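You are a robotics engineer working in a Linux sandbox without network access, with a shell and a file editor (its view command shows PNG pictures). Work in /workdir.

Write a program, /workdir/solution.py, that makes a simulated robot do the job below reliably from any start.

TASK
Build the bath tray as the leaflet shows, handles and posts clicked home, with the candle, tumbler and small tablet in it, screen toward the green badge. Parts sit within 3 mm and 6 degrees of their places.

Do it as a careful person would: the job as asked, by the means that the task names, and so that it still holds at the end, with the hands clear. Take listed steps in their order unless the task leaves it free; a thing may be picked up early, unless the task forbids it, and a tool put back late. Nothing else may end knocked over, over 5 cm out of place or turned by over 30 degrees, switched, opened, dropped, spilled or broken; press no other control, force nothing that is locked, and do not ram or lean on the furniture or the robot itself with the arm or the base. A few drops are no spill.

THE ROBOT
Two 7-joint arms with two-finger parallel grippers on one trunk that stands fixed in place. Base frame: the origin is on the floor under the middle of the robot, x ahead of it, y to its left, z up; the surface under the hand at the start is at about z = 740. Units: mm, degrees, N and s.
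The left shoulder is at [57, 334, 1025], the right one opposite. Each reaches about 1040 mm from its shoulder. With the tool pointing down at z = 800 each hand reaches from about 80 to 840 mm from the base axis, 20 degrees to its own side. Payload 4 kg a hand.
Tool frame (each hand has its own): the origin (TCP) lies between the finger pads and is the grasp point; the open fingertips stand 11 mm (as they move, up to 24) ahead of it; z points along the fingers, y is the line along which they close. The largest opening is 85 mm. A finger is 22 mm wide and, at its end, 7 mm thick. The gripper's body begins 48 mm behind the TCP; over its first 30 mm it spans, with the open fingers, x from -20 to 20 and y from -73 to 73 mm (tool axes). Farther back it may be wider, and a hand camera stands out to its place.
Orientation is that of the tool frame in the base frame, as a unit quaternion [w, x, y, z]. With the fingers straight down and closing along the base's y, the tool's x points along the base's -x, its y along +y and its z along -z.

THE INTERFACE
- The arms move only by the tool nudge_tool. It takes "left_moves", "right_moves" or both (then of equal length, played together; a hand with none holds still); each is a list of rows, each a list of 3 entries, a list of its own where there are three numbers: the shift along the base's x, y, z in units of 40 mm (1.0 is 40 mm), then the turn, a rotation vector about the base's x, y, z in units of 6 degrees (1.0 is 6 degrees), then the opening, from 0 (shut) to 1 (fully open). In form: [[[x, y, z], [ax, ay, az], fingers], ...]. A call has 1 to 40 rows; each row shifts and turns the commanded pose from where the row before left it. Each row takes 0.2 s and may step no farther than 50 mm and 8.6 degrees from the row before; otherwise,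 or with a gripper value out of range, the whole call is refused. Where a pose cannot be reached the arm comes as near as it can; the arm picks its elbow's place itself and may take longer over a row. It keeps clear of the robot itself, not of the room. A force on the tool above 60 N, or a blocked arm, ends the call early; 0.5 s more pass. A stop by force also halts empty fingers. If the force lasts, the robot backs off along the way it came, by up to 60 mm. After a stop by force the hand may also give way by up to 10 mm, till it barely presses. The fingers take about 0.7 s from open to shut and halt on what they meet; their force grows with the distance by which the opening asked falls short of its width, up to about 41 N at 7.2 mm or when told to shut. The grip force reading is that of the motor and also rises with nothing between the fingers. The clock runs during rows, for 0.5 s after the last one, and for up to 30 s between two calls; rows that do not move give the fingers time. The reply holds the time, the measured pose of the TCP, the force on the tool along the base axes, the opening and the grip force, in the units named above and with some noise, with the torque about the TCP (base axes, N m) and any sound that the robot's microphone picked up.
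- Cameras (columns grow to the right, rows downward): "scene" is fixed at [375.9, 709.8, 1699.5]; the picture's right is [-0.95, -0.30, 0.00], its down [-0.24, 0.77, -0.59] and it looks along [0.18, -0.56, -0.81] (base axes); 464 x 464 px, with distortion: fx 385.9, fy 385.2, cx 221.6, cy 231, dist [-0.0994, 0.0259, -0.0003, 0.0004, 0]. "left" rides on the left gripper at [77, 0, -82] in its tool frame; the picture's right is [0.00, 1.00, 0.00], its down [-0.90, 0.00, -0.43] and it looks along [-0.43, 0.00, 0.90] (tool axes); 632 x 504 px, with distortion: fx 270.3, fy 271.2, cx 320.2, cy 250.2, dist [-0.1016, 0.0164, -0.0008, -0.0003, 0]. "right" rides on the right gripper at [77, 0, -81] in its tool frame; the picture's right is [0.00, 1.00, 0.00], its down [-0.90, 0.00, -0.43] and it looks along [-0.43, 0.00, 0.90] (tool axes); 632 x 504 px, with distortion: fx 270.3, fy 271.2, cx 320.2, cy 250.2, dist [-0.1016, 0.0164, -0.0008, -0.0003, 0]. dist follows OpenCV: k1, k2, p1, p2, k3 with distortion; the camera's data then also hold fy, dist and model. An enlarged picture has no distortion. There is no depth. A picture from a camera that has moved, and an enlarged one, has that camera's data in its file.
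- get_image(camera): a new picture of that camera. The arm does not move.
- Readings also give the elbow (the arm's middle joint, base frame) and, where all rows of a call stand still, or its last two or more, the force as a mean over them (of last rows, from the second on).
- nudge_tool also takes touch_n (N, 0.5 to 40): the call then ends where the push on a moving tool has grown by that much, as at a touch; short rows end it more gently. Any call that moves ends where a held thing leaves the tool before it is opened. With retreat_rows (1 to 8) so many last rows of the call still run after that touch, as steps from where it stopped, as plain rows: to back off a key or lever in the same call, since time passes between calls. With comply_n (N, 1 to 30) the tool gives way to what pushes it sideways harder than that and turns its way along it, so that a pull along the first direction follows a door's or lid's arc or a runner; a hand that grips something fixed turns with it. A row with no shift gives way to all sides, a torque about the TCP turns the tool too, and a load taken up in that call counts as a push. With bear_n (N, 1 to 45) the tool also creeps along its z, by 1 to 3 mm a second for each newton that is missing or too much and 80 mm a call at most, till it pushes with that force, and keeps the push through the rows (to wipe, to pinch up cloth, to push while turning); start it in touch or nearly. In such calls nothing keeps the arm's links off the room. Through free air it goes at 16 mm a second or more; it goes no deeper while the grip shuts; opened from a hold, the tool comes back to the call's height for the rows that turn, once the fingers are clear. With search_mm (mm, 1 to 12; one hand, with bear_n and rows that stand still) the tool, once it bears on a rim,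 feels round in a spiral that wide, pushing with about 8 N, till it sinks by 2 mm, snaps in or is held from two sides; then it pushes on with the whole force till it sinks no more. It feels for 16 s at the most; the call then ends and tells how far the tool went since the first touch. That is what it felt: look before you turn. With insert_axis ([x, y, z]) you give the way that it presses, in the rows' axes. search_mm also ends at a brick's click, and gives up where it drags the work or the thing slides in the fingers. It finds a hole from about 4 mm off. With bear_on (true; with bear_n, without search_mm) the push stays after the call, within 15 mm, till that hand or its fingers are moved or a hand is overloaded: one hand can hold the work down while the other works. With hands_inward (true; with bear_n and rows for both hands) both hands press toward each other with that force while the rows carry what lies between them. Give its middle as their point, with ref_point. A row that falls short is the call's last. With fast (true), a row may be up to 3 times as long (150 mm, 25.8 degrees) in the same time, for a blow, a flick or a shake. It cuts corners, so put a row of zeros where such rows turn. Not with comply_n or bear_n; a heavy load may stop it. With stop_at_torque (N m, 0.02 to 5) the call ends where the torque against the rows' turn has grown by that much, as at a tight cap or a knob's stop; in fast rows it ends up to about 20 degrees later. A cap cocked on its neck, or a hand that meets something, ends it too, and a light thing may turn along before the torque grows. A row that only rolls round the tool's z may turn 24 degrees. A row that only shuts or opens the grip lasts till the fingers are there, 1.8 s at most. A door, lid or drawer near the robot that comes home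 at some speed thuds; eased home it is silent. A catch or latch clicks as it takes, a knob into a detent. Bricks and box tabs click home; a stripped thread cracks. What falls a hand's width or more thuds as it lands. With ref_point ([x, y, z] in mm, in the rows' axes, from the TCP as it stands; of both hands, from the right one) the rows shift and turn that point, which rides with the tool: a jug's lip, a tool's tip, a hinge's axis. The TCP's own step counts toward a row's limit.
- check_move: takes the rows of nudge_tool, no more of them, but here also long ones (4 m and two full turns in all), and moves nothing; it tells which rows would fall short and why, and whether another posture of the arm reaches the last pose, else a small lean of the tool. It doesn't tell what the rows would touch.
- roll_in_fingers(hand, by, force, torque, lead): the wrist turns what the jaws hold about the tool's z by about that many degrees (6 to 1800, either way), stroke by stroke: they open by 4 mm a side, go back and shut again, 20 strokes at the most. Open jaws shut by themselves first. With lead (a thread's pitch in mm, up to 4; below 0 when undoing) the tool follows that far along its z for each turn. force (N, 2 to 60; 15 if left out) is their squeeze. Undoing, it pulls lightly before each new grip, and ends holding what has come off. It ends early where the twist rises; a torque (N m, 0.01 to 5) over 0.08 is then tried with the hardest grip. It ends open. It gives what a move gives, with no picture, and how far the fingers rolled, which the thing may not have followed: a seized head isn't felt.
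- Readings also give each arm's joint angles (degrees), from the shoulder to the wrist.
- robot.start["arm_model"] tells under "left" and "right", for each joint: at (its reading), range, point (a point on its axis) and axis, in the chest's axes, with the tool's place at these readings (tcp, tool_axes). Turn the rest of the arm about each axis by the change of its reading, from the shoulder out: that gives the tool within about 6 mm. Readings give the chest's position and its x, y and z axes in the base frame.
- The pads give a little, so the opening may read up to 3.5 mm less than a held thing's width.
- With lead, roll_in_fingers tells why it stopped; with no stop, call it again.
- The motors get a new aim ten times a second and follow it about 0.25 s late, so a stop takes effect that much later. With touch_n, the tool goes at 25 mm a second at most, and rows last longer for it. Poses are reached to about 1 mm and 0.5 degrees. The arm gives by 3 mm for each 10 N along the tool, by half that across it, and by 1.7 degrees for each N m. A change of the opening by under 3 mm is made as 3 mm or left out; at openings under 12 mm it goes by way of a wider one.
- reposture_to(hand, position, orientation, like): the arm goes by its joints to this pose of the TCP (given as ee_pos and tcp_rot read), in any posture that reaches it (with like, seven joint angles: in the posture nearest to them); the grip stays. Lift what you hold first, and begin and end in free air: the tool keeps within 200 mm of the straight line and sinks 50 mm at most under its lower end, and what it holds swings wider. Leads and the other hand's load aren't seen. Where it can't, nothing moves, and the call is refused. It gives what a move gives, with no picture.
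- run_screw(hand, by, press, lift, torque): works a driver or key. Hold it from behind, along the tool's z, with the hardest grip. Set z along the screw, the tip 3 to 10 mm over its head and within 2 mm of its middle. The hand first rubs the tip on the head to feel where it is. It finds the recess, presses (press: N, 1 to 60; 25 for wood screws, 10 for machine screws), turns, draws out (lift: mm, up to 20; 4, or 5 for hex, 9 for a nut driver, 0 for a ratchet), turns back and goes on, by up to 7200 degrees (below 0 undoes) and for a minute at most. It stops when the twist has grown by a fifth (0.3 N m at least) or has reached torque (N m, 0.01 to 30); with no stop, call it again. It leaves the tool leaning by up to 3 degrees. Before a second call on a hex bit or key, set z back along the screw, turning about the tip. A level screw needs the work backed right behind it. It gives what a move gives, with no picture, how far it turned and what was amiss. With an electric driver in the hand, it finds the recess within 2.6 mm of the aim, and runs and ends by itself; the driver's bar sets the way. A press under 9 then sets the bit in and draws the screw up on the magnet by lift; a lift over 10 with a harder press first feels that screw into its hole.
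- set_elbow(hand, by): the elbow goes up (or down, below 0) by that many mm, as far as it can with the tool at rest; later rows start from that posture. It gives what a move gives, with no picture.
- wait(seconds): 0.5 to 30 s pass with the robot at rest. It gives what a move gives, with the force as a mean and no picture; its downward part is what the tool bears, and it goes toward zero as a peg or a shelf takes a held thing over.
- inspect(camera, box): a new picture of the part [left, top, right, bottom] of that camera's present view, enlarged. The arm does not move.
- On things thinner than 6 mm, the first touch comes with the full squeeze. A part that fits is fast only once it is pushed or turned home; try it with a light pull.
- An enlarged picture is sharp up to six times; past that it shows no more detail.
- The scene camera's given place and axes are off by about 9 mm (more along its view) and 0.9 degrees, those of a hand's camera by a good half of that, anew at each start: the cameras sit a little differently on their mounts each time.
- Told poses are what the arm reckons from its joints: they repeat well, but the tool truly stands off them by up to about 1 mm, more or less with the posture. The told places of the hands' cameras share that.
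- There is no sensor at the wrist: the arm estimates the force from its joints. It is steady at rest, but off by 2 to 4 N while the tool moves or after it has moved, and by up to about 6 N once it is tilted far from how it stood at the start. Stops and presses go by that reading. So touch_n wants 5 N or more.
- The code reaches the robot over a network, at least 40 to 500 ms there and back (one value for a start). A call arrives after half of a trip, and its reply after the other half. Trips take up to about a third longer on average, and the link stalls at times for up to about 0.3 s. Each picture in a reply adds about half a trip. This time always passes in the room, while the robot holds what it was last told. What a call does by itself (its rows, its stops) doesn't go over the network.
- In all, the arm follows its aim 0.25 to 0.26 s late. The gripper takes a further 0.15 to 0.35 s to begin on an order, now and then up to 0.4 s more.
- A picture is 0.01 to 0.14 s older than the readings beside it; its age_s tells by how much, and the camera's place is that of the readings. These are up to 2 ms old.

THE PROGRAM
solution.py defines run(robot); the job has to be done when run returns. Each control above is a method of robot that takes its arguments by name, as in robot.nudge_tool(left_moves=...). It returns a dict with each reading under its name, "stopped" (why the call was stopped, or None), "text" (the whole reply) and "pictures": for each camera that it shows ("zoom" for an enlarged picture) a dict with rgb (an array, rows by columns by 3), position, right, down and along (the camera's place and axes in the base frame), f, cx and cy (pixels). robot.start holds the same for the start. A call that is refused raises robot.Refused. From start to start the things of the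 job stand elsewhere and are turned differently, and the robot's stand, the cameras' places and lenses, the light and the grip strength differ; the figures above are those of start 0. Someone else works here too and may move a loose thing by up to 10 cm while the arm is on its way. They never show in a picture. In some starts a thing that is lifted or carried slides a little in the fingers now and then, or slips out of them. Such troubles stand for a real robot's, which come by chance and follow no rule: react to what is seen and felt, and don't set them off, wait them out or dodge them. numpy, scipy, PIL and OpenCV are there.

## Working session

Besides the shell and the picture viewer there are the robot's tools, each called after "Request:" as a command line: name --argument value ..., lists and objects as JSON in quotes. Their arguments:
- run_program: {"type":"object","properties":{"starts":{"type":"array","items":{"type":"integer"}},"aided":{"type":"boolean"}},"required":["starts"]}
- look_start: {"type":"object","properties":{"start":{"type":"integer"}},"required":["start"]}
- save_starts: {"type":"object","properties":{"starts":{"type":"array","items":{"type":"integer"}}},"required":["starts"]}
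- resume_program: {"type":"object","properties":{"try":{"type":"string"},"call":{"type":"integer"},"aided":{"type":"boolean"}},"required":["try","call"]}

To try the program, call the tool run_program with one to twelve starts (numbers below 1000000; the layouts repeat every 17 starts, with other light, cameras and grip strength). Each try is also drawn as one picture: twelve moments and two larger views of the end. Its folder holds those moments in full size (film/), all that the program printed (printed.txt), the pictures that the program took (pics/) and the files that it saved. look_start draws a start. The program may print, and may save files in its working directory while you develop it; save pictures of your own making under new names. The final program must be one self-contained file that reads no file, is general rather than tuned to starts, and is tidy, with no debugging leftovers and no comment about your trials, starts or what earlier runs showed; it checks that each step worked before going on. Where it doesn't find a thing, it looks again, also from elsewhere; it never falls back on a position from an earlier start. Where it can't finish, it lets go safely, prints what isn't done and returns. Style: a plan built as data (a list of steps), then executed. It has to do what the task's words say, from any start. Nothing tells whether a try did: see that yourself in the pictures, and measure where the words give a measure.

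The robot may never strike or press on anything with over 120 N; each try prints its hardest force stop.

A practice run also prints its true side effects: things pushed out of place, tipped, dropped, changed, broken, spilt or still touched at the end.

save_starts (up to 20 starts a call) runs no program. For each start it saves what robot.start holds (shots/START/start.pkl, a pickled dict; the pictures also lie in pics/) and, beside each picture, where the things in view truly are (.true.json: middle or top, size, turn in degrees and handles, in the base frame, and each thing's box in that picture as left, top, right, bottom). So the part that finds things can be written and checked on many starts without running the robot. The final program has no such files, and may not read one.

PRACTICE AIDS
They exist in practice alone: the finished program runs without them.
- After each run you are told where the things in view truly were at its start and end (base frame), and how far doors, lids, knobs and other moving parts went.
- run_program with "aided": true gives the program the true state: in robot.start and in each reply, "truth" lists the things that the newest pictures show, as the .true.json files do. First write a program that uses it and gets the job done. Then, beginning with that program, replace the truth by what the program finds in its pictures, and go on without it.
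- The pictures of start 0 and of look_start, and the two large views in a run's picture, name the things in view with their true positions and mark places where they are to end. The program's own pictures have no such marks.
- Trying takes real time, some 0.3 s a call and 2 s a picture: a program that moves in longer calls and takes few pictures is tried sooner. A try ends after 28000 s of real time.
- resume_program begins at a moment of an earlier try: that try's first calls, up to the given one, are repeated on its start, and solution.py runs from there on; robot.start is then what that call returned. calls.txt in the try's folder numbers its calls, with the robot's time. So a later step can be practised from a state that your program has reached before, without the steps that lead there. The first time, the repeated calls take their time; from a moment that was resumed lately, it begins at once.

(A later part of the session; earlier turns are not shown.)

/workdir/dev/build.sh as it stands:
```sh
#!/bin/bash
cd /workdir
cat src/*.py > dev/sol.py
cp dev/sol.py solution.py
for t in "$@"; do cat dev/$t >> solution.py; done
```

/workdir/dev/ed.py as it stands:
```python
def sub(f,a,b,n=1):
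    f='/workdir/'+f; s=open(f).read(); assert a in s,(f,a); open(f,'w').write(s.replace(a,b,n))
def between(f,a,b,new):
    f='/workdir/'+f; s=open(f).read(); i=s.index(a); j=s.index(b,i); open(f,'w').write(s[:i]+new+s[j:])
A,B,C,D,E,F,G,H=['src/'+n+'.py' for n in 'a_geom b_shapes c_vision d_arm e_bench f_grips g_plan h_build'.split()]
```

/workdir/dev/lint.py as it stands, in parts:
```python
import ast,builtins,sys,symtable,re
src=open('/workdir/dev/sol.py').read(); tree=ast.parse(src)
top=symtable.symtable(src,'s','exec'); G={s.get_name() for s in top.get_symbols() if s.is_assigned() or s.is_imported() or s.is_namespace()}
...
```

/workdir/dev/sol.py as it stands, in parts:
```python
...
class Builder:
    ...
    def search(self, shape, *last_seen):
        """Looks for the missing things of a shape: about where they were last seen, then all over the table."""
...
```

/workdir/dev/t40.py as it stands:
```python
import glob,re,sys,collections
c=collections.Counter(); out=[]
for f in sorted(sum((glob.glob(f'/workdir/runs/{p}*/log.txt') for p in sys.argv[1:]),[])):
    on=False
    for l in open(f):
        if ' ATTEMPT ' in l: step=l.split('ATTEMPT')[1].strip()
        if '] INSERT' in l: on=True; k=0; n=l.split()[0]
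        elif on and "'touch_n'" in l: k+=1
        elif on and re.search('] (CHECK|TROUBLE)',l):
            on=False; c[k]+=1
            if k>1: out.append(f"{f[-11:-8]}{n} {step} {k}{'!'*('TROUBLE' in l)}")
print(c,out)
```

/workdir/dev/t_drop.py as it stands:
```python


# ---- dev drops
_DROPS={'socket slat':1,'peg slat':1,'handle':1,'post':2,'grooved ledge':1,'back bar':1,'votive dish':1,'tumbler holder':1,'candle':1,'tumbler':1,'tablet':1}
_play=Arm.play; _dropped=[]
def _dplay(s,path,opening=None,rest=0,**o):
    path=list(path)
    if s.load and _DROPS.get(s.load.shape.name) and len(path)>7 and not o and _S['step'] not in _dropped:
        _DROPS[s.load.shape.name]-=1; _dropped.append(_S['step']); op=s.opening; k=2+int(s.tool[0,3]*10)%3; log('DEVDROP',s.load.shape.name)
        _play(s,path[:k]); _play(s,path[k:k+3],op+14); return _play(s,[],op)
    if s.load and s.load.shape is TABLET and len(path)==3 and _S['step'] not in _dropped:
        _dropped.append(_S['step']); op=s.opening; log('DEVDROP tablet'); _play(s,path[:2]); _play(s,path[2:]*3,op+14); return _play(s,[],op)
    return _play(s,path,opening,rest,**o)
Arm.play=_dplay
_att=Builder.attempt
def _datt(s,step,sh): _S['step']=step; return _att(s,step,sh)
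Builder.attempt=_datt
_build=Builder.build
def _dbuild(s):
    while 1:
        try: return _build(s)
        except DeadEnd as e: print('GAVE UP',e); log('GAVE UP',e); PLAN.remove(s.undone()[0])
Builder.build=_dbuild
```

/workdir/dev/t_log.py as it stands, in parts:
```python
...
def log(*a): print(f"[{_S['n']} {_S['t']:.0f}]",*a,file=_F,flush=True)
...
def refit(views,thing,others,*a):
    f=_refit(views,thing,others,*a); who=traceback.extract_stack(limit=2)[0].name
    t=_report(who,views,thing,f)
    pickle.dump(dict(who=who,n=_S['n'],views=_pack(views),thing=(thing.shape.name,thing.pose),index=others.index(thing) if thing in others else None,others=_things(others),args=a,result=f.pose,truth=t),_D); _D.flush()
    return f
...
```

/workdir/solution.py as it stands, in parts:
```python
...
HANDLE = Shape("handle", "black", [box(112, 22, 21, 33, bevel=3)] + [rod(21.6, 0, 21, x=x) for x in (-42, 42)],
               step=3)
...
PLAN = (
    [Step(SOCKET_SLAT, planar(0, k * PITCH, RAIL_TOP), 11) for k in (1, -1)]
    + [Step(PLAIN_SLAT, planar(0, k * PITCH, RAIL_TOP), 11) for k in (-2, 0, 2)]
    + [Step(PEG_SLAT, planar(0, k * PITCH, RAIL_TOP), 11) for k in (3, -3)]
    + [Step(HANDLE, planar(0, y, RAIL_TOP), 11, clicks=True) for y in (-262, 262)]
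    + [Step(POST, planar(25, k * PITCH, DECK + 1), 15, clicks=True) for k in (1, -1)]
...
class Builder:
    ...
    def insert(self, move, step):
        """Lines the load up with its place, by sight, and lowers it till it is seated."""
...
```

Request:
run_program --starts '[306,307,308,309,310,311]'

```text
start 306: the program ran to its end; ended at 1004 s after 627 calls; force stops 0; side effects: none; picture: runs/024_start306/film.png
truly, at the start (base frame, mm): bath tray frame middle [535.0, 12.0, 759.0], turned -91.0 degrees; peg slat middle [482.0, 459.0, 751.0], turned 179.0 degrees; plain slat middle [482.0, -386.0, 747.0], turned -1.0 degrees; socket slat middle [569.0, 496.0, 755.0], turned -163.0 degrees; plain slat middle [374.0, 366.0, 747.0], turned -166.0 degrees; socket slat middle [545.0, -399.0, 755.0], turned 0.0 degrees; plain slat middle [754.0, 316.0, 747.0], turned 40.0 degrees; peg slat middle [389.0, -444.0, 751.0], turned -17.0 degrees; back bar middle [702.0, -391.0, 747.0], turned 110.0 degrees; grooved ledge middle [602.0, -407.0, 750.0], turned -86.0 degrees; votive dish middle [382.0, 61.0, 753.0], turned -21.0 degrees; tumbler holder middle [380.0, -57.0, 754.0], turned -132.0 degrees; votive candle middle [694.0, 487.0, 763.0], turned -7.0 degrees; tumbler middle [781.0, 167.0, 784.0], turned 50.0 degrees; small tablet middle [728.0, -178.0, 814.0], turned -76.0 degrees; tray handle middle [361.0, 189.0, 751.0], turned -137.0 degrees
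truly, at the end (base frame, mm): bath tray frame middle [535.0, 12.0, 759.0], turned -91.0 degrees; peg slat middle [538.0, 210.0, 779.0], turned 89.0 degrees; plain slat middle [534.0, -120.0, 775.0], turned 90.0 degrees; socket slat middle [536.0, 78.0, 783.0], turned -91.0 degrees; plain slat middle [537.0, 143.0, 775.0], turned -91.0 degrees; socket slat middle [534.0, -54.0, 783.0], turned -91.0 degrees; plain slat middle [535.0, 12.0, 775.0], turned 89.0 degrees; peg slat middle [533.0, -186.0, 779.0], turned 89.0 degrees; back bar middle [561.0, 12.0, 874.0], turned -90.0 degrees; grooved ledge middle [510.0, 12.0, 792.0], turned 90.0 degrees; votive dish middle [538.0, 209.0, 794.0], turned 8.0 degrees; tumbler holder middle [534.0, -185.0, 795.0], turned -162.0 degrees; votive candle middle [538.0, 209.0, 818.0], turned -39.0 degrees; tumbler middle [533.0, -185.0, 839.0], turned 19.0 degrees; small tablet middle [536.0, 12.0, 857.0], turned -90.0 degrees; tray handle middle [532.0, -250.0, 785.0], turned 89.0 degrees
The bath tray is built.

start 307: the program ran to its end; ended at 978 s after 626 calls; force stops 0; side effects: none; picture: runs/024_start307/film.png
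truly, at the start (base frame, mm): bath tray frame middle [530.0, -60.0, 759.0], turned -91.0 degrees; peg slat middle [507.0, 322.0, 751.0], turned 111.0 degrees; plain slat middle [469.0, -474.0, 747.0], turned -2.0 degrees; socket slat middle [673.0, 466.0, 755.0], turned 105.0 degrees; plain slat middle [363.0, 313.0, 747.0], turned -179.0 degrees; socket slat middle [584.0, -451.0, 755.0], turned -12.0 degrees; plain slat middle [718.0, 327.0, 747.0], turned 100.0 degrees; peg slat middle [367.0, -447.0, 751.0], turned 3.0 degrees; back bar middle [835.0, -335.0, 747.0], turned 83.0 degrees; grooved ledge middle [734.0, -544.0, 750.0], turned 91.0 degrees; votive dish middle [374.0, -12.0, 753.0], turned -93.0 degrees; tumbler holder middle [367.0, -106.0, 754.0], turned 119.0 degrees; votive candle middle [710.0, 244.0, 763.0], turned -50.0 degrees; tumbler middle [784.0, 82.0, 784.0], turned -8.0 degrees; small tablet middle [685.0, -227.0, 814.0], turned -106.0 degrees; tray handle middle [382.0, 113.0, 751.0], turned 148.0 degrees
truly, at the end (base frame, mm): bath tray frame middle [530.0, -61.0, 759.0], turned -91.0 degrees; peg slat middle [533.0, 137.0, 779.0], turned 89.0 degrees; plain slat middle [529.0, -193.0, 775.0], turned 89.0 degrees; socket slat middle [531.0, 6.0, 783.0], turned -90.0 degrees; plain slat middle [530.0, -60.0, 775.0], turned -91.0 degrees; socket slat middle [529.0, -127.0, 783.0], turned -91.0 degrees; plain slat middle [532.0, 71.0, 775.0], turned 89.0 degrees; peg slat middle [528.0, -258.0, 779.0], turned 89.0 degrees; back bar middle [556.0, -61.0, 874.0], turned 89.0 degrees; grooved ledge middle [505.0, -60.0, 792.0], turned 89.0 degrees; votive dish middle [533.0, 137.0, 794.0], turned -64.0 degrees; tumbler holder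 middle [528.0, -258.0, 795.0], turned 103.0 degrees; votive candle middle [534.0, 136.0, 818.0], turned -51.0 degrees; tumbler middle [528.0, -259.0, 839.0], turned -39.0 degrees; small tablet middle [531.0, -61.0, 857.0], turned -91.0 degrees; tray handle middle [527.0, -323.0, 785.0], turned 89.0 degrees
The bath tray is built.

start 308: the program ran to its end; ended at 900 s after 578 calls; force stops 0; side effects: none; picture: runs/024_start308/film.png
truly, at the start (base frame, mm): bath tray frame middle [564.0, 27.0, 759.0], turned -90.0 degrees; peg slat middle [466.0, 486.0, 751.0], turned -5.0 degrees; plain slat middle [466.0, -369.0, 747.0], turned 2.0 degrees; socket slat middle [561.0, 476.0, 755.0], turned 1.0 degrees; plain slat middle [387.0, 408.0, 747.0], turned -8.0 degrees; socket slat middle [543.0, -356.0, 755.0], turned 1.0 degrees; plain slat middle [630.0, 453.0, 747.0], turned -4.0 degrees; peg slat middle [371.0, -351.0, 751.0], turned 9.0 degrees; back bar middle [865.0, -307.0, 747.0], turned -165.0 degrees; grooved ledge middle [633.0, -361.0, 750.0], turned -89.0 degrees; votive dish middle [407.0, 95.0, 753.0], turned 66.0 degrees; tumbler holder middle [410.0, -38.0, 754.0], turned 173.0 degrees; votive candle middle [759.0, 186.0, 763.0], turned 101.0 degrees; tumbler middle [790.0, 419.0, 784.0], turned 179.0 degrees; small tablet middle [743.0, -110.0, 814.0], turned -99.0 degrees; tray handle middle [396.0, 238.0, 751.0], turned -146.0 degrees
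truly, at the end (base frame, mm): bath tray frame middle [564.0, 27.0, 759.0], turned -90.0 degrees; peg slat middle [564.0, 225.0, 779.0], turned -90.0 degrees; plain slat middle [564.0, -104.0, 775.0], turned 90.0 degrees; socket slat middle [564.0, 93.0, 783.0], turned -90.0 degrees; plain slat middle [564.0, 27.0, 775.0], turned -90.0 degrees; socket slat middle [564.0, -39.0, 783.0], turned -90.0 degrees; plain slat middle [564.0, 159.0, 775.0], turned -90.0 degrees; peg slat middle [564.0, -170.0, 779.0], turned 90.0 degrees; back bar middle [590.0, 28.0, 874.0], turned -90.0 degrees; grooved ledge middle [540.0, 28.0, 792.0], turned 90.0 degrees; votive dish middle [563.0, 226.0, 794.0], turned 81.0 degrees; tumbler holder middle [564.0, -170.0, 795.0], turned 143.0 degrees; votive candle middle [562.0, 225.0, 818.0], turned 101.0 degrees; tumbler middle [565.0, -170.0, 839.0], turned 134.0 degrees; small tablet middle [565.0, 28.0, 857.0], turned -90.0 degrees; tray handle middle [564.0, -235.0, 785.0], turned 90.0 degrees
The bath tray is built.

start 309: the program ran to its end; ended at 1114 s after 627 calls; force stops 0; side effects: none; picture: runs/024_start309/film.png
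truly, at the start (base frame, mm): bath tray frame middle [545.0, 100.0, 759.0], turned -90.0 degrees; peg slat middle [465.0, 548.0, 751.0], turned -1.0 degrees; plain slat middle [470.0, -320.0, 747.0], turned 7.0 degrees; socket slat middle [593.0, 535.0, 755.0], turned -1.0 degrees; plain slat middle [385.0, 480.0, 747.0], turned 5.0 degrees; socket slat middle [553.0, -291.0, 755.0], turned -6.0 degrees; plain slat middle [690.0, 297.0, 747.0], turned 0.0 degrees; peg slat middle [374.0, -347.0, 751.0], turned 6.0 degrees; back bar middle [788.0, -322.0, 747.0], turned 102.0 degrees; grooved ledge middle [646.0, -338.0, 750.0], turned -93.0 degrees; votive dish middle [413.0, 201.0, 753.0], turned 0.0 degrees; tumbler holder middle [402.0, 127.0, 754.0], turned 0.0 degrees; votive candle middle [714.0, 549.0, 763.0], turned 65.0 degrees; tumbler middle [724.0, 452.0, 784.0], turned 16.0 degrees; small tablet middle [733.0, -115.0, 814.0], turned -110.0 degrees; tray handle middle [369.0, 325.0, 751.0], turned 123.0 degrees
truly, at the end (base frame, mm): bath tray frame middle [545.0, 100.0, 759.0], turned -90.0 degrees; peg slat middle [546.0, 298.0, 779.0], turned -90.0 degrees; plain slat middle [546.0, -31.0, 775.0], turned 90.0 degrees; socket slat middle [546.0, 166.0, 783.0], turned -90.0 degrees; plain slat middle [545.0, 232.0, 775.0], turned -90.0 degrees; socket slat middle [545.0, 34.0, 783.0], turned -90.0 degrees; plain slat middle [546.0, 100.0, 775.0], turned 90.0 degrees; peg slat middle [546.0, -98.0, 779.0], turned 90.0 degrees; back bar middle [571.0, 100.0, 874.0], turned -90.0 degrees; grooved ledge middle [521.0, 100.0, 792.0], turned -90.0 degrees; votive dish middle [546.0, 298.0, 794.0], turned 30.0 degrees; tumbler holder middle [546.0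, -98.0, 795.0], turned -30.0 degrees; votive candle middle [545.0, 298.0, 818.0], turned 50.0 degrees; tumbler middle [545.0, -98.0, 839.0], turned -45.0 degrees; small tablet middle [546.0, 99.0, 857.0], turned -90.0 degrees; tray handle middle [545.0, -162.0, 785.0], turned 90.0 degrees
The bath tray is built.

start 310: the program ran to its end; ended at 869 s after 593 calls; force stops 0; side effects: none; picture: runs/024_start310/film.png
truly, at the start (base frame, mm): bath tray frame middle [500.0, 14.0, 759.0], turned -93.0 degrees; peg slat middle [424.0, 418.0, 751.0], turned 6.0 degrees; plain slat middle [411.0, -416.0, 747.0], turned -6.0 degrees; socket slat middle [531.0, 434.0, 755.0], turned 4.0 degrees; plain slat middle [342.0, 451.0, 747.0], turned -7.0 degrees; socket slat middle [511.0, -405.0, 755.0], turned -13.0 degrees; plain slat middle [645.0, 465.0, 747.0], turned 6.0 degrees; peg slat middle [325.0, -367.0, 751.0], turned 175.0 degrees; back bar middle [718.0, -495.0, 747.0], turned -70.0 degrees; grooved ledge middle [817.0, -318.0, 750.0], turned -83.0 degrees; votive dish middle [351.0, 83.0, 753.0], turned 123.0 degrees; tumbler holder middle [319.0, -55.0, 754.0], turned 155.0 degrees; votive candle middle [700.0, 329.0, 763.0], turned -153.0 degrees; tumbler middle [685.0, 194.0, 784.0], turned -131.0 degrees; small tablet middle [698.0, -181.0, 814.0], turned -95.0 degrees; tray handle middle [339.0, 193.0, 751.0], turned -4.0 degrees
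truly, at the end (base frame, mm): bath tray frame middle [501.0, 13.0, 759.0], turned -93.0 degrees; peg slat middle [511.0, 211.0, 779.0], turned -93.0 degrees; plain slat middle [495.0, -118.0, 775.0], turned 87.0 degrees; socket slat middle [504.0, 80.0, 783.0], turned -93.0 degrees; plain slat middle [501.0, 14.0, 775.0], turned -93.0 degrees; socket slat middle [498.0, -52.0, 783.0], turned -93.0 degrees; plain slat middle [507.0, 145.0, 775.0], turned -93.0 degrees; peg slat middle [491.0, -184.0, 779.0], turned -93.0 degrees; back bar middle [526.0, 12.0, 874.0], turned 87.0 degrees; grooved ledge middle [476.0, 15.0, 792.0], turned 87.0 degrees; votive dish middle [511.0, 211.0, 794.0], turned 149.0 degrees; tumbler holder middle [491.0, -185.0, 795.0], turned 167.0 degrees; votive candle middle [510.0, 211.0, 818.0], turned -167.0 degrees; tumbler middle [492.0, -184.0, 839.0], turned -164.0 degrees; small tablet middle [501.0, 15.0, 857.0], turned -93.0 degrees; tray handle middle [488.0, -248.0, 785.0], turned 87.0 degrees
The bath tray is built.

start 311: the program ran to its end; ended at 956 s after 613 calls; force stops 0; side effects: none; picture: runs/024_start311/film.png
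truly, at the start (base frame, mm): bath tray frame middle [536.0, 160.0, 759.0], turned -92.0 degrees; peg slat middle [467.0, 553.0, 751.0], turned -2.0 degrees; plain slat middle [477.0, -258.0, 747.0], turned 0.0 degrees; socket slat middle [559.0, 607.0, 755.0], turned -20.0 degrees; plain slat middle [395.0, 572.0, 747.0], turned 4.0 degrees; socket slat middle [879.0, -213.0, 755.0], turned 158.0 degrees; plain slat middle [711.0, 552.0, 747.0], turned -19.0 degrees; peg slat middle [367.0, -347.0, 751.0], turned -10.0 degrees; back bar middle [754.0, -248.0, 747.0], turned -118.0 degrees; grooved ledge middle [625.0, -346.0, 750.0], turned -84.0 degrees; votive dish middle [358.0, 271.0, 753.0], turned -4.0 degrees; tumbler holder middle [377.0, 90.0, 754.0], turned -115.0 degrees; votive candle middle [731.0, 348.0, 763.0], turned 98.0 degrees; tumbler middle [687.0, 99.0, 784.0], turned 158.0 degrees; small tablet middle [776.0, 21.0, 814.0], turned -84.0 degrees; tray handle middle [330.0, 515.0, 751.0], turned 4.0 degrees
truly, at the end (base frame, mm): bath tray frame middle [536.0, 160.0, 759.0], turned -92.0 degrees; peg slat middle [543.0, 358.0, 779.0], turned -92.0 degrees; plain slat middle [531.0, 28.0, 775.0], turned -92.0 degrees; socket slat middle [538.0, 227.0, 783.0], turned -92.0 degrees; plain slat middle [541.0, 292.0, 775.0], turned -92.0 degrees; socket slat middle [533.0, 94.0, 783.0], turned -92.0 degrees; plain slat middle [536.0, 160.0, 775.0], turned -92.0 degrees; peg slat middle [528.0, -37.0, 779.0], turned -92.0 degrees; back bar middle [562.0, 160.0, 874.0], turned -92.0 degrees; grooved ledge middle [511.0, 162.0, 792.0], turned 88.0 degrees; votive dish middle [542.0, 359.0, 794.0], turned 8.0 degrees; tumbler holder middle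 [529.0, -37.0, 795.0], turned -147.0 degrees; votive candle middle [543.0, 359.0, 818.0], turned 96.0 degrees; tumbler middle [528.0, -37.0, 839.0], turned 141.0 degrees; small tablet middle [536.0, 160.0, 857.0], turned -92.0 degrees; tray handle middle [526.0, -102.0, 785.0], turned 88.0 degrees
The bath tray is built.
```

```bash
cd /workdir; cp dev/sol.py dev/good_024.py; for s in 306 307 308 309 310 311; do echo == $s; grep -E "TROUBLE|LOSE|REFUSED" runs/024_start$s/log.txt | cut -c1-110; done; cd dev; python t40.py ../runs/024_* 2>&1 | tail -8 | cut -c1-200
```

```text
== 306
[158 272] LOSE confirm [('peg slat', 482.0, 459.0, 751.0)]
[158 272] TROUBLE pick things are no longer where they were
[391 623] LOSE go [('grooved ledge', 602.0, -408.0, 907.0)]
[391 623] TROUBLE insert it slipped out of the fingers
[580 914] TROUBLE check it does not sit in its place
== 307
[376 574] LOSE confirm [('grooved ledge', 734.0, -544.0, 750.0)]
[376 574] TROUBLE pick things are no longer where they were
[417 653] LOSE push [('back bar', 753.0, -324.0, 747.0)]
[578 886] TROUBLE check it does not sit in its place
== 308
[531 813] TROUBLE check it does not sit in its place
== 309
[132 269] LOSE go [('plain slat', 387.0, 479.0, 779.0)]
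[132 269] TROUBLE insert it slipped out of the fingers
[175 352] LOSE go [('peg slat', 502.0, 432.0, 855.0)]
[175 352] TROUBLE insert it slipped out of the fingers
[584 1028] TROUBLE check it does not sit in its place
== 310
[547 787] TROUBLE check it does not sit in its place
== 311
[39 122] LOSE go [('socket slat', 558.0, 606.0, 779.0)]
[39 122] TROUBLE pick it slipped out of the fingers
[570 861] TROUBLE check it does not sit in its place
Counter({1: 113, 0: 3, 2: 1}) ['307[268 handle (left) 2']
```

View /workdir/runs/024_start309/film.png

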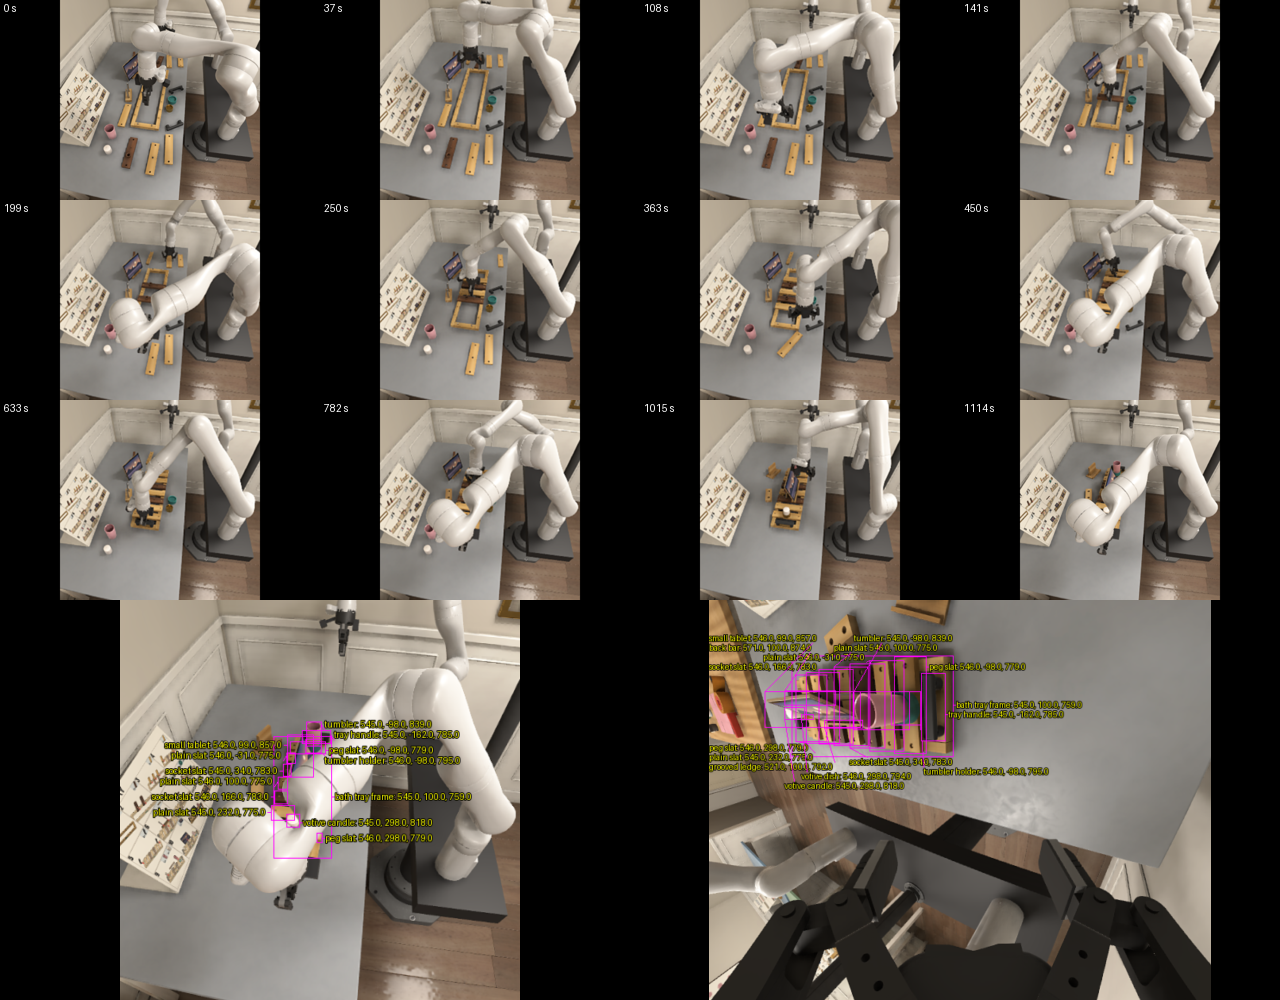

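```bash
cd /workdir && dev/build.sh t_log.py && tail -3 solution.py
```

```text
    if ts: log('LOSE',traceback.extract_stack(limit=2)[0].name,[(t.shape.name,*_r(t.middle,0)) for t in ts])
    _lo(s,*ts)
Builder.lose=_lose
```

Request:
run_program --starts '[312,313,314,315,316,317]'

```text
start 312: the program ran to its end; ended at 924 s after 542 calls; force stops 0; side effects: none; picture: runs/025_start312/film.png
truly, at the start (base frame, mm): bath tray frame middle [555.0, 57.0, 759.0], turned -90.0 degrees; peg slat middle [462.0, 557.0, 751.0], turned 176.0 degrees; plain slat middle [512.0, -368.0, 747.0], turned 148.0 degrees; socket slat middle [561.0, 475.0, 755.0], turned -18.0 degrees; plain slat middle [373.0, 438.0, 747.0], turned 12.0 degrees; socket slat middle [868.0, -249.0, 755.0], turned 24.0 degrees; plain slat middle [711.0, 500.0, 747.0], turned -53.0 degrees; peg slat middle [380.0, -299.0, 751.0], turned 163.0 degrees; back bar middle [720.0, -362.0, 747.0], turned -76.0 degrees; grooved ledge middle [615.0, -365.0, 750.0], turned -91.0 degrees; votive dish middle [379.0, 136.0, 753.0], turned 153.0 degrees; tumbler holder middle [400.0, 22.0, 754.0], turned -63.0 degrees; votive candle middle [770.0, 113.0, 763.0], turned 37.0 degrees; tumbler middle [789.0, 207.0, 784.0], turned -167.0 degrees; small tablet middle [727.0, -121.0, 814.0], turned -105.0 degrees; tray handle middle [380.0, 273.0, 751.0], turned 47.0 degrees
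truly, at the end (base frame, mm): bath tray frame middle [554.0, 57.0, 759.0], turned -90.0 degrees; peg slat middle [555.0, 254.0, 779.0], turned 90.0 degrees; plain slat middle [555.0, -74.0, 775.0], turned 90.0 degrees; socket slat middle [555.0, 123.0, 783.0], turned -90.0 degrees; plain slat middle [555.0, 57.0, 775.0], turned -90.0 degrees; socket slat middle [555.0, -9.0, 783.0], turned -90.0 degrees; plain slat middle [554.0, 189.0, 775.0], turned -90.0 degrees; peg slat middle [555.0, -141.0, 779.0], turned 90.0 degrees; back bar middle [581.0, 57.0, 874.0], turned 90.0 degrees; grooved ledge middle [530.0, 57.0, 792.0], turned 90.0 degrees; votive dish middle [555.0, 254.0, 794.0], turned 168.0 degrees; tumbler holder middle [555.0, -140.0, 795.0], turned -93.0 degrees; votive candle middle [555.0, 253.0, 818.0], turned -38.0 degrees; tumbler middle [554.0, -140.0, 839.0], turned 162.0 degrees; small tablet middle [556.0, 57.0, 857.0], turned -90.0 degrees; tray handle middle [555.0, -205.0, 785.0], turned 90.0 degrees
The bath tray is built.

start 313: the program ran to its end; ended at 779 s after 537 calls; force stops 0; side effects: none; picture: runs/025_start313/film.png
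truly, at the start (base frame, mm): bath tray frame middle [506.0, -9.0, 759.0], turned -93.0 degrees; peg slat middle [421.0, 421.0, 751.0], turned 1.0 degrees; plain slat middle [423.0, -395.0, 747.0], turned 7.0 degrees; socket slat middle [520.0, 377.0, 755.0], turned -3.0 degrees; plain slat middle [342.0, 396.0, 747.0], turned 1.0 degrees; socket slat middle [503.0, -404.0, 755.0], turned -4.0 degrees; plain slat middle [674.0, 490.0, 747.0], turned 32.0 degrees; peg slat middle [318.0, -384.0, 751.0], turned -8.0 degrees; back bar middle [637.0, -434.0, 747.0], turned 103.0 degrees; grooved ledge middle [565.0, -405.0, 750.0], turned -90.0 degrees; votive dish middle [327.0, 82.0, 753.0], turned 154.0 degrees; tumbler holder middle [347.0, -26.0, 754.0], turned 46.0 degrees; votive candle middle [710.0, 77.0, 763.0], turned -80.0 degrees; tumbler middle [712.0, 308.0, 784.0], turned 176.0 degrees; small tablet middle [716.0, -119.0, 814.0], turned -84.0 degrees; tray handle middle [339.0, 225.0, 751.0], turned -43.0 degrees
truly, at the end (base frame, mm): bath tray frame middle [507.0, -9.0, 759.0], turned -93.0 degrees; peg slat middle [517.0, 188.0, 779.0], turned -93.0 degrees; plain slat middle [500.0, -141.0, 775.0], turned 87.0 degrees; socket slat middle [510.0, 57.0, 783.0], turned -93.0 degrees; plain slat middle [507.0, -9.0, 775.0], turned -93.0 degrees; socket slat middle [504.0, -75.0, 783.0], turned -93.0 degrees; plain slat middle [513.0, 122.0, 775.0], turned 87.0 degrees; peg slat middle [497.0, -207.0, 779.0], turned 87.0 degrees; back bar middle [533.0, -11.0, 874.0], turned -93.0 degrees; grooved ledge middle [482.0, -8.0, 792.0], turned 87.0 degrees; votive dish middle [517.0, 188.0, 794.0], turned -179.0 degrees; tumbler holder middle [496.0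, -207.0, 795.0], turned 13.0 degrees; votive candle middle [518.0, 188.0, 818.0], turned -82.0 degrees; tumbler middle [497.0, -207.0, 839.0], turned 130.0 degrees; small tablet middle [507.0, -9.0, 856.0], turned -93.0 degrees; tray handle middle [494.0, -271.0, 785.0], turned 87.0 degrees
The bath tray is built.

start 314: the program ran to its end; ended at 852 s after 555 calls; force stops 0; side effects: none; picture: runs/025_start314/film.png
truly, at the start (base frame, mm): bath tray frame middle [569.0, 36.0, 759.0], turned -89.0 degrees; peg slat middle [480.0, 436.0, 751.0], turned -2.0 degrees; plain slat middle [475.0, -347.0, 747.0], turned -1.0 degrees; socket slat middle [564.0, 436.0, 755.0], turned -1.0 degrees; plain slat middle [391.0, 532.0, 747.0], turned 7.0 degrees; socket slat middle [547.0, -375.0, 755.0], turned 2.0 degrees; plain slat middle [634.0, 481.0, 747.0], turned 177.0 degrees; peg slat middle [373.0, -376.0, 751.0], turned 7.0 degrees; back bar middle [809.0, -274.0, 747.0], turned 4.0 degrees; grooved ledge middle [650.0, -351.0, 750.0], turned -82.0 degrees; votive dish middle [416.0, 155.0, 753.0], turned 30.0 degrees; tumbler holder middle [413.0, 44.0, 754.0], turned -9.0 degrees; votive candle middle [777.0, 350.0, 763.0], turned -65.0 degrees; tumbler middle [733.0, 168.0, 784.0], turned 47.0 degrees; small tablet middle [753.0, -129.0, 814.0], turned -100.0 degrees; tray handle middle [421.0, 271.0, 751.0], turned 8.0 degrees
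truly, at the end (base frame, mm): bath tray frame middle [569.0, 36.0, 759.0], turned -89.0 degrees; peg slat middle [568.0, 234.0, 779.0], turned -89.0 degrees; plain slat middle [571.0, -95.0, 775.0], turned 91.0 degrees; socket slat middle [569.0, 103.0, 783.0], turned -89.0 degrees; plain slat middle [568.0, 168.0, 775.0], turned -89.0 degrees; socket slat middle [571.0, -30.0, 783.0], turned -89.0 degrees; plain slat middle [570.0, 37.0, 775.0], turned 91.0 degrees; peg slat middle [572.0, -161.0, 779.0], turned 91.0 degrees; back bar middle [596.0, 37.0, 874.0], turned 91.0 degrees; grooved ledge middle [545.0, 37.0, 792.0], turned 91.0 degrees; votive dish middle [568.0, 234.0, 794.0], turned 45.0 degrees; tumbler holder middle [572.0, -161.0, 795.0], turned -39.0 degrees; votive candle middle [568.0, 233.0, 818.0], turned -79.0 degrees; tumbler middle [571.0, -161.0, 839.0], turned 18.0 degrees; small tablet middle [570.0, 38.0, 856.0], turned -89.0 degrees; tray handle middle [572.0, -226.0, 785.0], turned 91.0 degrees
The bath tray is built.

start 315: the program ran to its end; ended at 980 s after 598 calls; force stops 0; side effects: none; picture: runs/025_start315/film.png
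truly, at the start (base frame, mm): bath tray frame middle [559.0, -50.0, 759.0], turned -90.0 degrees; peg slat middle [464.0, 356.0, 751.0], turned -176.0 degrees; plain slat middle [476.0, -451.0, 747.0], turned -3.0 degrees; socket slat middle [728.0, 335.0, 755.0], turned -18.0 degrees; plain slat middle [384.0, 332.0, 747.0], turned 4.0 degrees; socket slat middle [591.0, -484.0, 755.0], turned 0.0 degrees; plain slat middle [591.0, 411.0, 747.0], turned 35.0 degrees; peg slat middle [398.0, -547.0, 751.0], turned -179.0 degrees; back bar middle [698.0, -499.0, 747.0], turned -62.0 degrees; grooved ledge middle [810.0, -294.0, 750.0], turned -94.0 degrees; votive dish middle [402.0, 12.0, 753.0], turned 105.0 degrees; tumbler holder middle [388.0, -100.0, 754.0], turned -138.0 degrees; votive candle middle [699.0, 86.0, 763.0], turned -130.0 degrees; tumbler middle [764.0, 181.0, 784.0], turned 48.0 degrees; small tablet middle [699.0, -227.0, 814.0], turned -86.0 degrees; tray handle middle [401.0, 133.0, 751.0], turned 178.0 degrees
truly, at the end (base frame, mm): bath tray frame middle [559.0, -50.0, 759.0], turned -90.0 degrees; peg slat middle [559.0, 148.0, 779.0], turned -90.0 degrees; plain slat middle [559.0, -181.0, 775.0], turned 90.0 degrees; socket slat middle [559.0, 17.0, 783.0], turned -90.0 degrees; plain slat middle [559.0, -50.0, 775.0], turned -90.0 degrees; socket slat middle [559.0, -115.0, 783.0], turned -90.0 degrees; plain slat middle [559.0, 82.0, 775.0], turned 90.0 degrees; peg slat middle [560.0, -247.0, 779.0], turned -90.0 degrees; back bar middle [585.0, -49.0, 874.0], turned 90.0 degrees; grooved ledge middle [534.0, -49.0, 792.0], turned -90.0 degrees; votive dish middle [559.0, 148.0, 794.0], turned 135.0 degrees; tumbler holder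 middle [559.0, -247.0, 795.0], turned -153.0 degrees; votive candle middle [560.0, 148.0, 818.0], turned -130.0 degrees; tumbler middle [559.0, -248.0, 839.0], turned 18.0 degrees; small tablet middle [560.0, -49.0, 857.0], turned -90.0 degrees; tray handle middle [560.0, -312.0, 785.0], turned 90.0 degrees
The bath tray is built.

start 316: the program ran to its end; ended at 1018 s after 564 calls; force stops 0; side effects: none; picture: runs/025_start316/film.png
truly, at the start (base frame, mm): bath tray frame middle [555.0, -29.0, 759.0], turned -90.0 degrees; peg slat middle [447.0, 397.0, 751.0], turned 2.0 degrees; plain slat middle [469.0, -455.0, 747.0], turned 0.0 degrees; socket slat middle [557.0, 410.0, 755.0], turned -174.0 degrees; plain slat middle [370.0, 363.0, 747.0], turned -1.0 degrees; socket slat middle [539.0, -426.0, 755.0], turned -2.0 degrees; plain slat middle [650.0, 457.0, 747.0], turned -8.0 degrees; peg slat middle [354.0, -461.0, 751.0], turned -1.0 degrees; back bar middle [719.0, -471.0, 747.0], turned 33.0 degrees; grooved ledge middle [707.0, -376.0, 750.0], turned -1.0 degrees; votive dish middle [364.0, 29.0, 753.0], turned 117.0 degrees; tumbler holder middle [376.0, -77.0, 754.0], turned -147.0 degrees; votive candle middle [694.0, 288.0, 763.0], turned -18.0 degrees; tumbler middle [806.0, 124.0, 784.0], turned -176.0 degrees; small tablet middle [725.0, -225.0, 814.0], turned -98.0 degrees; tray handle middle [375.0, 208.0, 751.0], turned -50.0 degrees
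truly, at the end (base frame, mm): bath tray frame middle [555.0, -29.0, 759.0], turned -90.0 degrees; peg slat middle [555.0, 169.0, 779.0], turned -90.0 degrees; plain slat middle [555.0, -161.0, 775.0], turned 90.0 degrees; socket slat middle [555.0, 37.0, 783.0], turned -90.0 degrees; plain slat middle [555.0, -28.0, 775.0], turned -90.0 degrees; socket slat middle [555.0, -95.0, 783.0], turned -90.0 degrees; plain slat middle [555.0, 103.0, 775.0], turned -90.0 degrees; peg slat middle [554.0, -226.0, 779.0], turned 90.0 degrees; back bar middle [581.0, -29.0, 874.0], turned 90.0 degrees; grooved ledge middle [530.0, -29.0, 792.0], turned 90.0 degrees; votive dish middle [555.0, 168.0, 794.0], turned 161.0 degrees; tumbler holder middle [555.0, -226.0, 795.0], turned -176.0 degrees; votive candle middle [555.0, 169.0, 818.0], turned -34.0 degrees; tumbler middle [555.0, -227.0, 839.0], turned 154.0 degrees; small tablet middle [555.0, -28.0, 857.0], turned -90.0 degrees; tray handle middle [555.0, -291.0, 785.0], turned 90.0 degrees
The bath tray is built.

start 317: the program ran to its end; ended at 980 s after 610 calls; force stops 0; side effects: none; picture: runs/025_start317/film.png
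truly, at the start (base frame, mm): bath tray frame middle [495.0, 0.0, 759.0], turned -90.0 degrees; peg slat middle [406.0, 394.0, 751.0], turned 1.0 degrees; plain slat middle [419.0, -450.0, 747.0], turned -179.0 degrees; socket slat middle [488.0, 421.0, 755.0], turned -2.0 degrees; plain slat middle [337.0, 476.0, 747.0], turned -174.0 degrees; socket slat middle [529.0, -504.0, 755.0], turned -178.0 degrees; plain slat middle [586.0, 392.0, 747.0], turned 162.0 degrees; peg slat middle [320.0, -479.0, 751.0], turned 169.0 degrees; back bar middle [808.0, -208.0, 747.0], turned -8.0 degrees; grooved ledge middle [701.0, -515.0, 750.0], turned -70.0 degrees; votive dish middle [351.0, 61.0, 753.0], turned -149.0 degrees; tumbler holder middle [352.0, -22.0, 754.0], turned -96.0 degrees; votive candle middle [675.0, 255.0, 763.0], turned -151.0 degrees; tumbler middle [724.0, 54.0, 784.0], turned -68.0 degrees; small tablet middle [641.0, -157.0, 814.0], turned -86.0 degrees; tray handle middle [313.0, 270.0, 751.0], turned 177.0 degrees
truly, at the end (base frame, mm): bath tray frame middle [495.0, 0.0, 759.0], turned -90.0 degrees; peg slat middle [495.0, 198.0, 779.0], turned -90.0 degrees; plain slat middle [494.0, -132.0, 775.0], turned -90.0 degrees; socket slat middle [495.0, 66.0, 783.0], turned -90.0 degrees; plain slat middle [495.0, 132.0, 775.0], turned 90.0 degrees; socket slat middle [495.0, -66.0, 783.0], turned -90.0 degrees; plain slat middle [495.0, 0.0, 775.0], turned 90.0 degrees; peg slat middle [495.0, -198.0, 779.0], turned -90.0 degrees; back bar middle [521.0, 0.0, 874.0], turned 90.0 degrees; grooved ledge middle [469.0, 1.0, 792.0], turned 90.0 degrees; votive dish middle [496.0, 198.0, 794.0], turned -164.0 degrees; tumbler holder middle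 [494.0, -198.0, 795.0], turned -122.0 degrees; votive candle middle [496.0, 198.0, 818.0], turned -166.0 degrees; tumbler middle [495.0, -197.0, 839.0], turned -79.0 degrees; small tablet middle [495.0, 1.0, 857.0], turned -90.0 degrees; tray handle middle [495.0, -262.0, 785.0], turned 90.0 degrees
The bath tray is built.
```

```bash
cd /workdir; for s in 312 313 314 315 316 317; do grep -E "TROUBLE|LOSE|REFUSED" runs/025_start$s/log.txt | cut -c1-100 | sed "s/^/$s /"; done; python - <<'EOF'
import glob,re
rows=[]
for f in sorted(glob.glob('/workdir/runs/02[345]_*/log.txt')):
    L=open(f).read().split('\n'); peak=[]; snaps=sum('snap' in l for l in L)
    for i,l in enumerate(L):
        if '] PRESS' in l:
            m=0
            for k in L[i+1:]:
                if 'ATTEMPT' in k: break
                g=re.search(r'F \[(.*?)\]',k)
                if g: m=max(m,float(g[1].split(',')[2]))
            peak.append(int(m))
    rows.append(f'{f[-11:-8]}:{snaps}{peak}'.replace(' ',''))
print(' '.join(rows))
EOF
grep -h "heard" runs/02[345]_*/log.txt | sed 's/.*heard/heard/' | cut -c1-60 | sort | uniq -c
```

```text
315 [549 887] TROUBLE check it does not sit in its place
316 [431 774] LOSE confirm [('votive dish', 364.0, 29.0, 753.0)]
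316 [431 774] TROUBLE pick things are no longer where they were
317 [39 130] LOSE go [('socket slat', 490.0, 382.0, 880.0)]
317 [39 130] TROUBLE insert it slipped out of the fingers
317 [55 175] LOSE confirm [('socket slat', 490.0, 422.0, 756.0)]
317 [55 175] TROUBLE pick things are no longer where they were
300:4[32,22,32,25] 301:4[27,34,17,29] 302:4[22,23,22,16] 303:4[24,32,30,26] 304:4[32,38,22,23] 305:4[28,32,22,21] 306:4[22,28,20,21] 307:4[33,33,18,19] 308:4[22,35,29,29] 309:4[38,32,26,20] 310:4[28,39,22,32] 311:4[29,35,21,29] 312:4[26,17,33,16] 313:4[26,31,29,22] 314:4[23,22,23,28] 315:4[26,33,24,22] 316:4[24,36,27,16] 317:4[38,29,28,31]
     72 heard: snap
      1 heard: thud
```

```bash
cd /workdir && grep -E "fit (check|confirm) tablet" runs/025_start315/log.txt | sed 's/, /,/g' | cut -c1-130; awk -F'[][ ]' '$2>=36 && $2<=75' runs/025_start317/log.txt | grep -v "  \. " | sed 's/, /,/g' | cut -c1-150
```

```text
[513 823]   fit confirm tablet 1 sup 0.75 n 367 weak 0.66 d [-0.6,0.2,0.0] r [-0.0,0.4,-0.4] at [699.0,-226.7,813.4]
[553 896]   fit confirm tablet 1 sup 0.82 n 367 weak 0.59 d [-2.2,-0.6,0.6] r [0.1,1.1,-0.5] at [559.4,-47.4,855.5]
[38 128] INSERT 
[39 130] LOSE go [('socket slat',490.0,382.0,880.0)]
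[39 130] TROUBLE insert it slipped out of the fingers
[39 130] ATTEMPT socket slat (left)
[39 130] SEARCH 
[45 141] TAKE_STOCK -> ['missing']
[53 168]   fit leaning_fit socket slat 3 sup 0.91 n 778 weak 0.88 d [-0.4,-0.2,0.8] r [-0.1,-0.2,0.1] at [490.3,422.2,756.5]
[53 168] EXAMINED socket slat kept [490.0,422.0,756.0] tilt 0 flip [1.0,1.0,1.0]
[53 168] PICK left socket slat at [490.0,422.0,756.0] site (0,0,7.0) tilt 0 tip 0 gap 10 cost 1.4 to [496.0,67.0,768.0]
[55 175]   fit confirm socket slat 1 sup 0.43 n 206 weak 0.18 d [9.5,22.8,-0.3] r [0.4,-0.0,-2.6] at [499.8,444.9,756.2]
[55 175] LOSE confirm [('socket slat',490.0,422.0,756.0)]
[55 175] TROUBLE pick things are no longer where they were
[55 175] ATTEMPT socket slat (left)
[55 175] SEARCH 
[61 187] TAKE_STOCK -> ['missing']
[69 215]   fit leaning_fit socket slat 3 sup 0.93 n 778 weak 0.89 d [-0.6,-0.2,0.4] r [-0.0,-1.0,0.1] at [506.6,496.3,756.6]
[69 215] EXAMINED socket slat kept [507.0,496.0,757.0] tilt 1 flip [1.0,1.0,1.0]
[69 215] PICK left socket slat at [507.0,496.0,757.0] site (20,0,7.0) tilt 7 tip 0 gap 10 cost 1.7 to [496.0,67.0,769.0]
[71 221]   fit confirm socket slat 1 sup 0.92 n 222 weak 0.88 d [-0.4,-0.3,-0.1] r [0.0,0.0,0.1] at [506.2,496.0,756.5]
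[75 228] INSERT 
```

```bash
cd /workdir && grep -E "fit <genexpr> tablet" runs/025_*/log.txt | sed 's/, /,/g; s/^runs.025_start//; s/log.txt//; s/ *fit <genexpr> tablet//' | cut -c1-100
python - <<'EOF'
import sys; sys.path.insert(0,'/workdir/dev')
from ed import *
sub('dev/t_log.py',"who=traceback.extract_stack(limit=2)[0].name\n    t=_report","who=traceback.extract_stack(limit=2)[0].name; who={'<genexpr>':'check','leaning_fit':'examine'}.get(who,who)\n    t=_report")
s=open('/workdir/dev/t_drop.py').read()
import re
s=re.sub(r"_DROPS=\{.*\}","_DROPS={'post':2}\nPLAN[:]=[s for s in PLAN[:11] if s.shape is not HANDLE]",s)
open('/workdir/dev/t_post.py','w').write(s)
EOF
dev/build.sh t_log.py t_post.py; python -c "import ast;ast.parse(open('solution.py').read())"
```

```text
312/:[527 880] 2 sup 0.84 n 689 weak 0.78 d [0.1,-0.2,-0.8] r [-0.1,-0.1,-0.1] at [557.3,56.4,856.1]
312/:[527 880] 2 sup 0.83 n 689 weak 0.77 d [0.1,-8.2,-0.8] r [-0.1,-0.1,-0.1] at [557.4,56.4,856.1]
312/:[527 880] 2 sup 0.83 n 689 weak 0.78 d [0.1,7.8,-0.8] r [-0.1,-0.1,-0.1] at [557.3,56.4,856.1]
313/:[518 732] 2 sup 0.84 n 689 weak 0.74 d [0.4,-0.4,-1.5] r [0.1,0.2,-0.1] at [508.5,-10.1,854.8]
313/:[518 732] 2 sup 0.84 n 689 weak 0.75 d [0.0,-8.4,-1.5] r [0.1,0.2,-0.1] at [508.5,-10.1,854.7]
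313/:[518 732] 2 sup 0.83 n 689 weak 0.74 d [0.8,7.6,-1.5] r [0.1,0.2,-0.1] at [508.5,-10.1,854.7]
314/:[538 806] 2 sup 0.83 n 680 weak 0.78 d [0.1,0.6,-1.3] r [0.2,-0.2,0.1] at [572.0,37.5,855.9]
314/:[538 806] 2 sup 0.84 n 680 weak 0.79 d [0.2,-7.4,-1.3] r [0.2,-0.2,0.1] at [572.0,37.5,855.9]
314/:[538 806] 2 sup 0.84 n 680 weak 0.78 d [0.0,8.6,-1.3] r [0.2,-0.2,0.1] at [572.0,37.5,855.8]
315/:[541 863] 2 sup 0.78 n 688 weak 0.72 d [-0.3,1.9,-0.9] r [0.2,-0.0,0.1] at [560.2,-47.0,855.5]
315/:[541 863] 2 sup 0.79 n 688 weak 0.73 d [-0.2,-6.1,-0.9] r [0.2,-0.0,0.1] at [560.2,-46.9,855.4]
315/:[541 863] 2 sup 0.79 n 688 weak 0.73 d [-0.3,9.9,-0.9] r [0.2,-0.0,0.1] at [560.2,-46.9,855.5]
315/:[549 887] 2 sup 0.77 n 491 weak 0.58 d [0.6,2.0,-1.3] r [0.2,-0.6,0.1] at [561.3,-46.7,855.1]
315/:[549 887] 2 sup 0.82 n 490 weak 0.67 d [0.9,-6.1,-1.5] r [0.5,-0.4,0.4] at [561.6,-46.8,854.9]
315/:[549 887] 2 sup 0.82 n 490 weak 0.67 d [0.8,9.9,-1.5] r [0.5,-0.4,0.4] at [561.6,-46.8,854.9]
315/:[581 933] 2 sup 0.79 n 689 weak 0.72 d [-0.1,0.4,-1.0] r [0.2,-0.0,0.0] at [560.3,-48.4,855.4]
315/:[581 933] 2 sup 0.79 n 689 weak 0.72 d [-0.1,-7.6,-1.0] r [0.2,-0.0,0.0] at [560.3,-48.4,855.4]
315/:[581 933] 2 sup 0.79 n 689 weak 0.73 d [-0.1,8.4,-1.0] r [0.2,-0.0,0.0] at [560.3,-48.4,855.4]
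316/:[546 967] 2 sup 0.84 n 672 weak 0.76 d [0.6,0.5,-1.0] r [0.1,-0.6,-0.1] at [557.4,-28.7,854.9]
316/:[546 967] 2 sup 0.84 n 671 weak 0.77 d [0.6,-7.5,-1.0] r [0.1,-0.7,-0.1] at [557.4,-28.7,854.9]
316/:[546 967] 2 sup 0.82 n 669 weak 0.77 d [0.2,8.4,-0.9] r [0.2,-0.3,-0.1] at [557.0,-28.8,855.0]
317/:[593 936] 2 sup 0.82 n 688 weak 0.77 d [0.5,1.2,-1.4] r [-0.0,-0.3,-0.0] at [497.2,1.4,855.8]
317/:[593 936] 2 sup 0.82 n 688 weak 0.78 d [0.5,-6.8,-1.4] r [-0.0,-0.3,-0.0] at [497.3,1.4,855.8]
317/:[593 936] 2 sup 0.82 n 688 weak 0.79 d [0.6,9.2,-1.4] r [-0.0,-0.3,-0.0] at [497.3,1.4,855.8]
```

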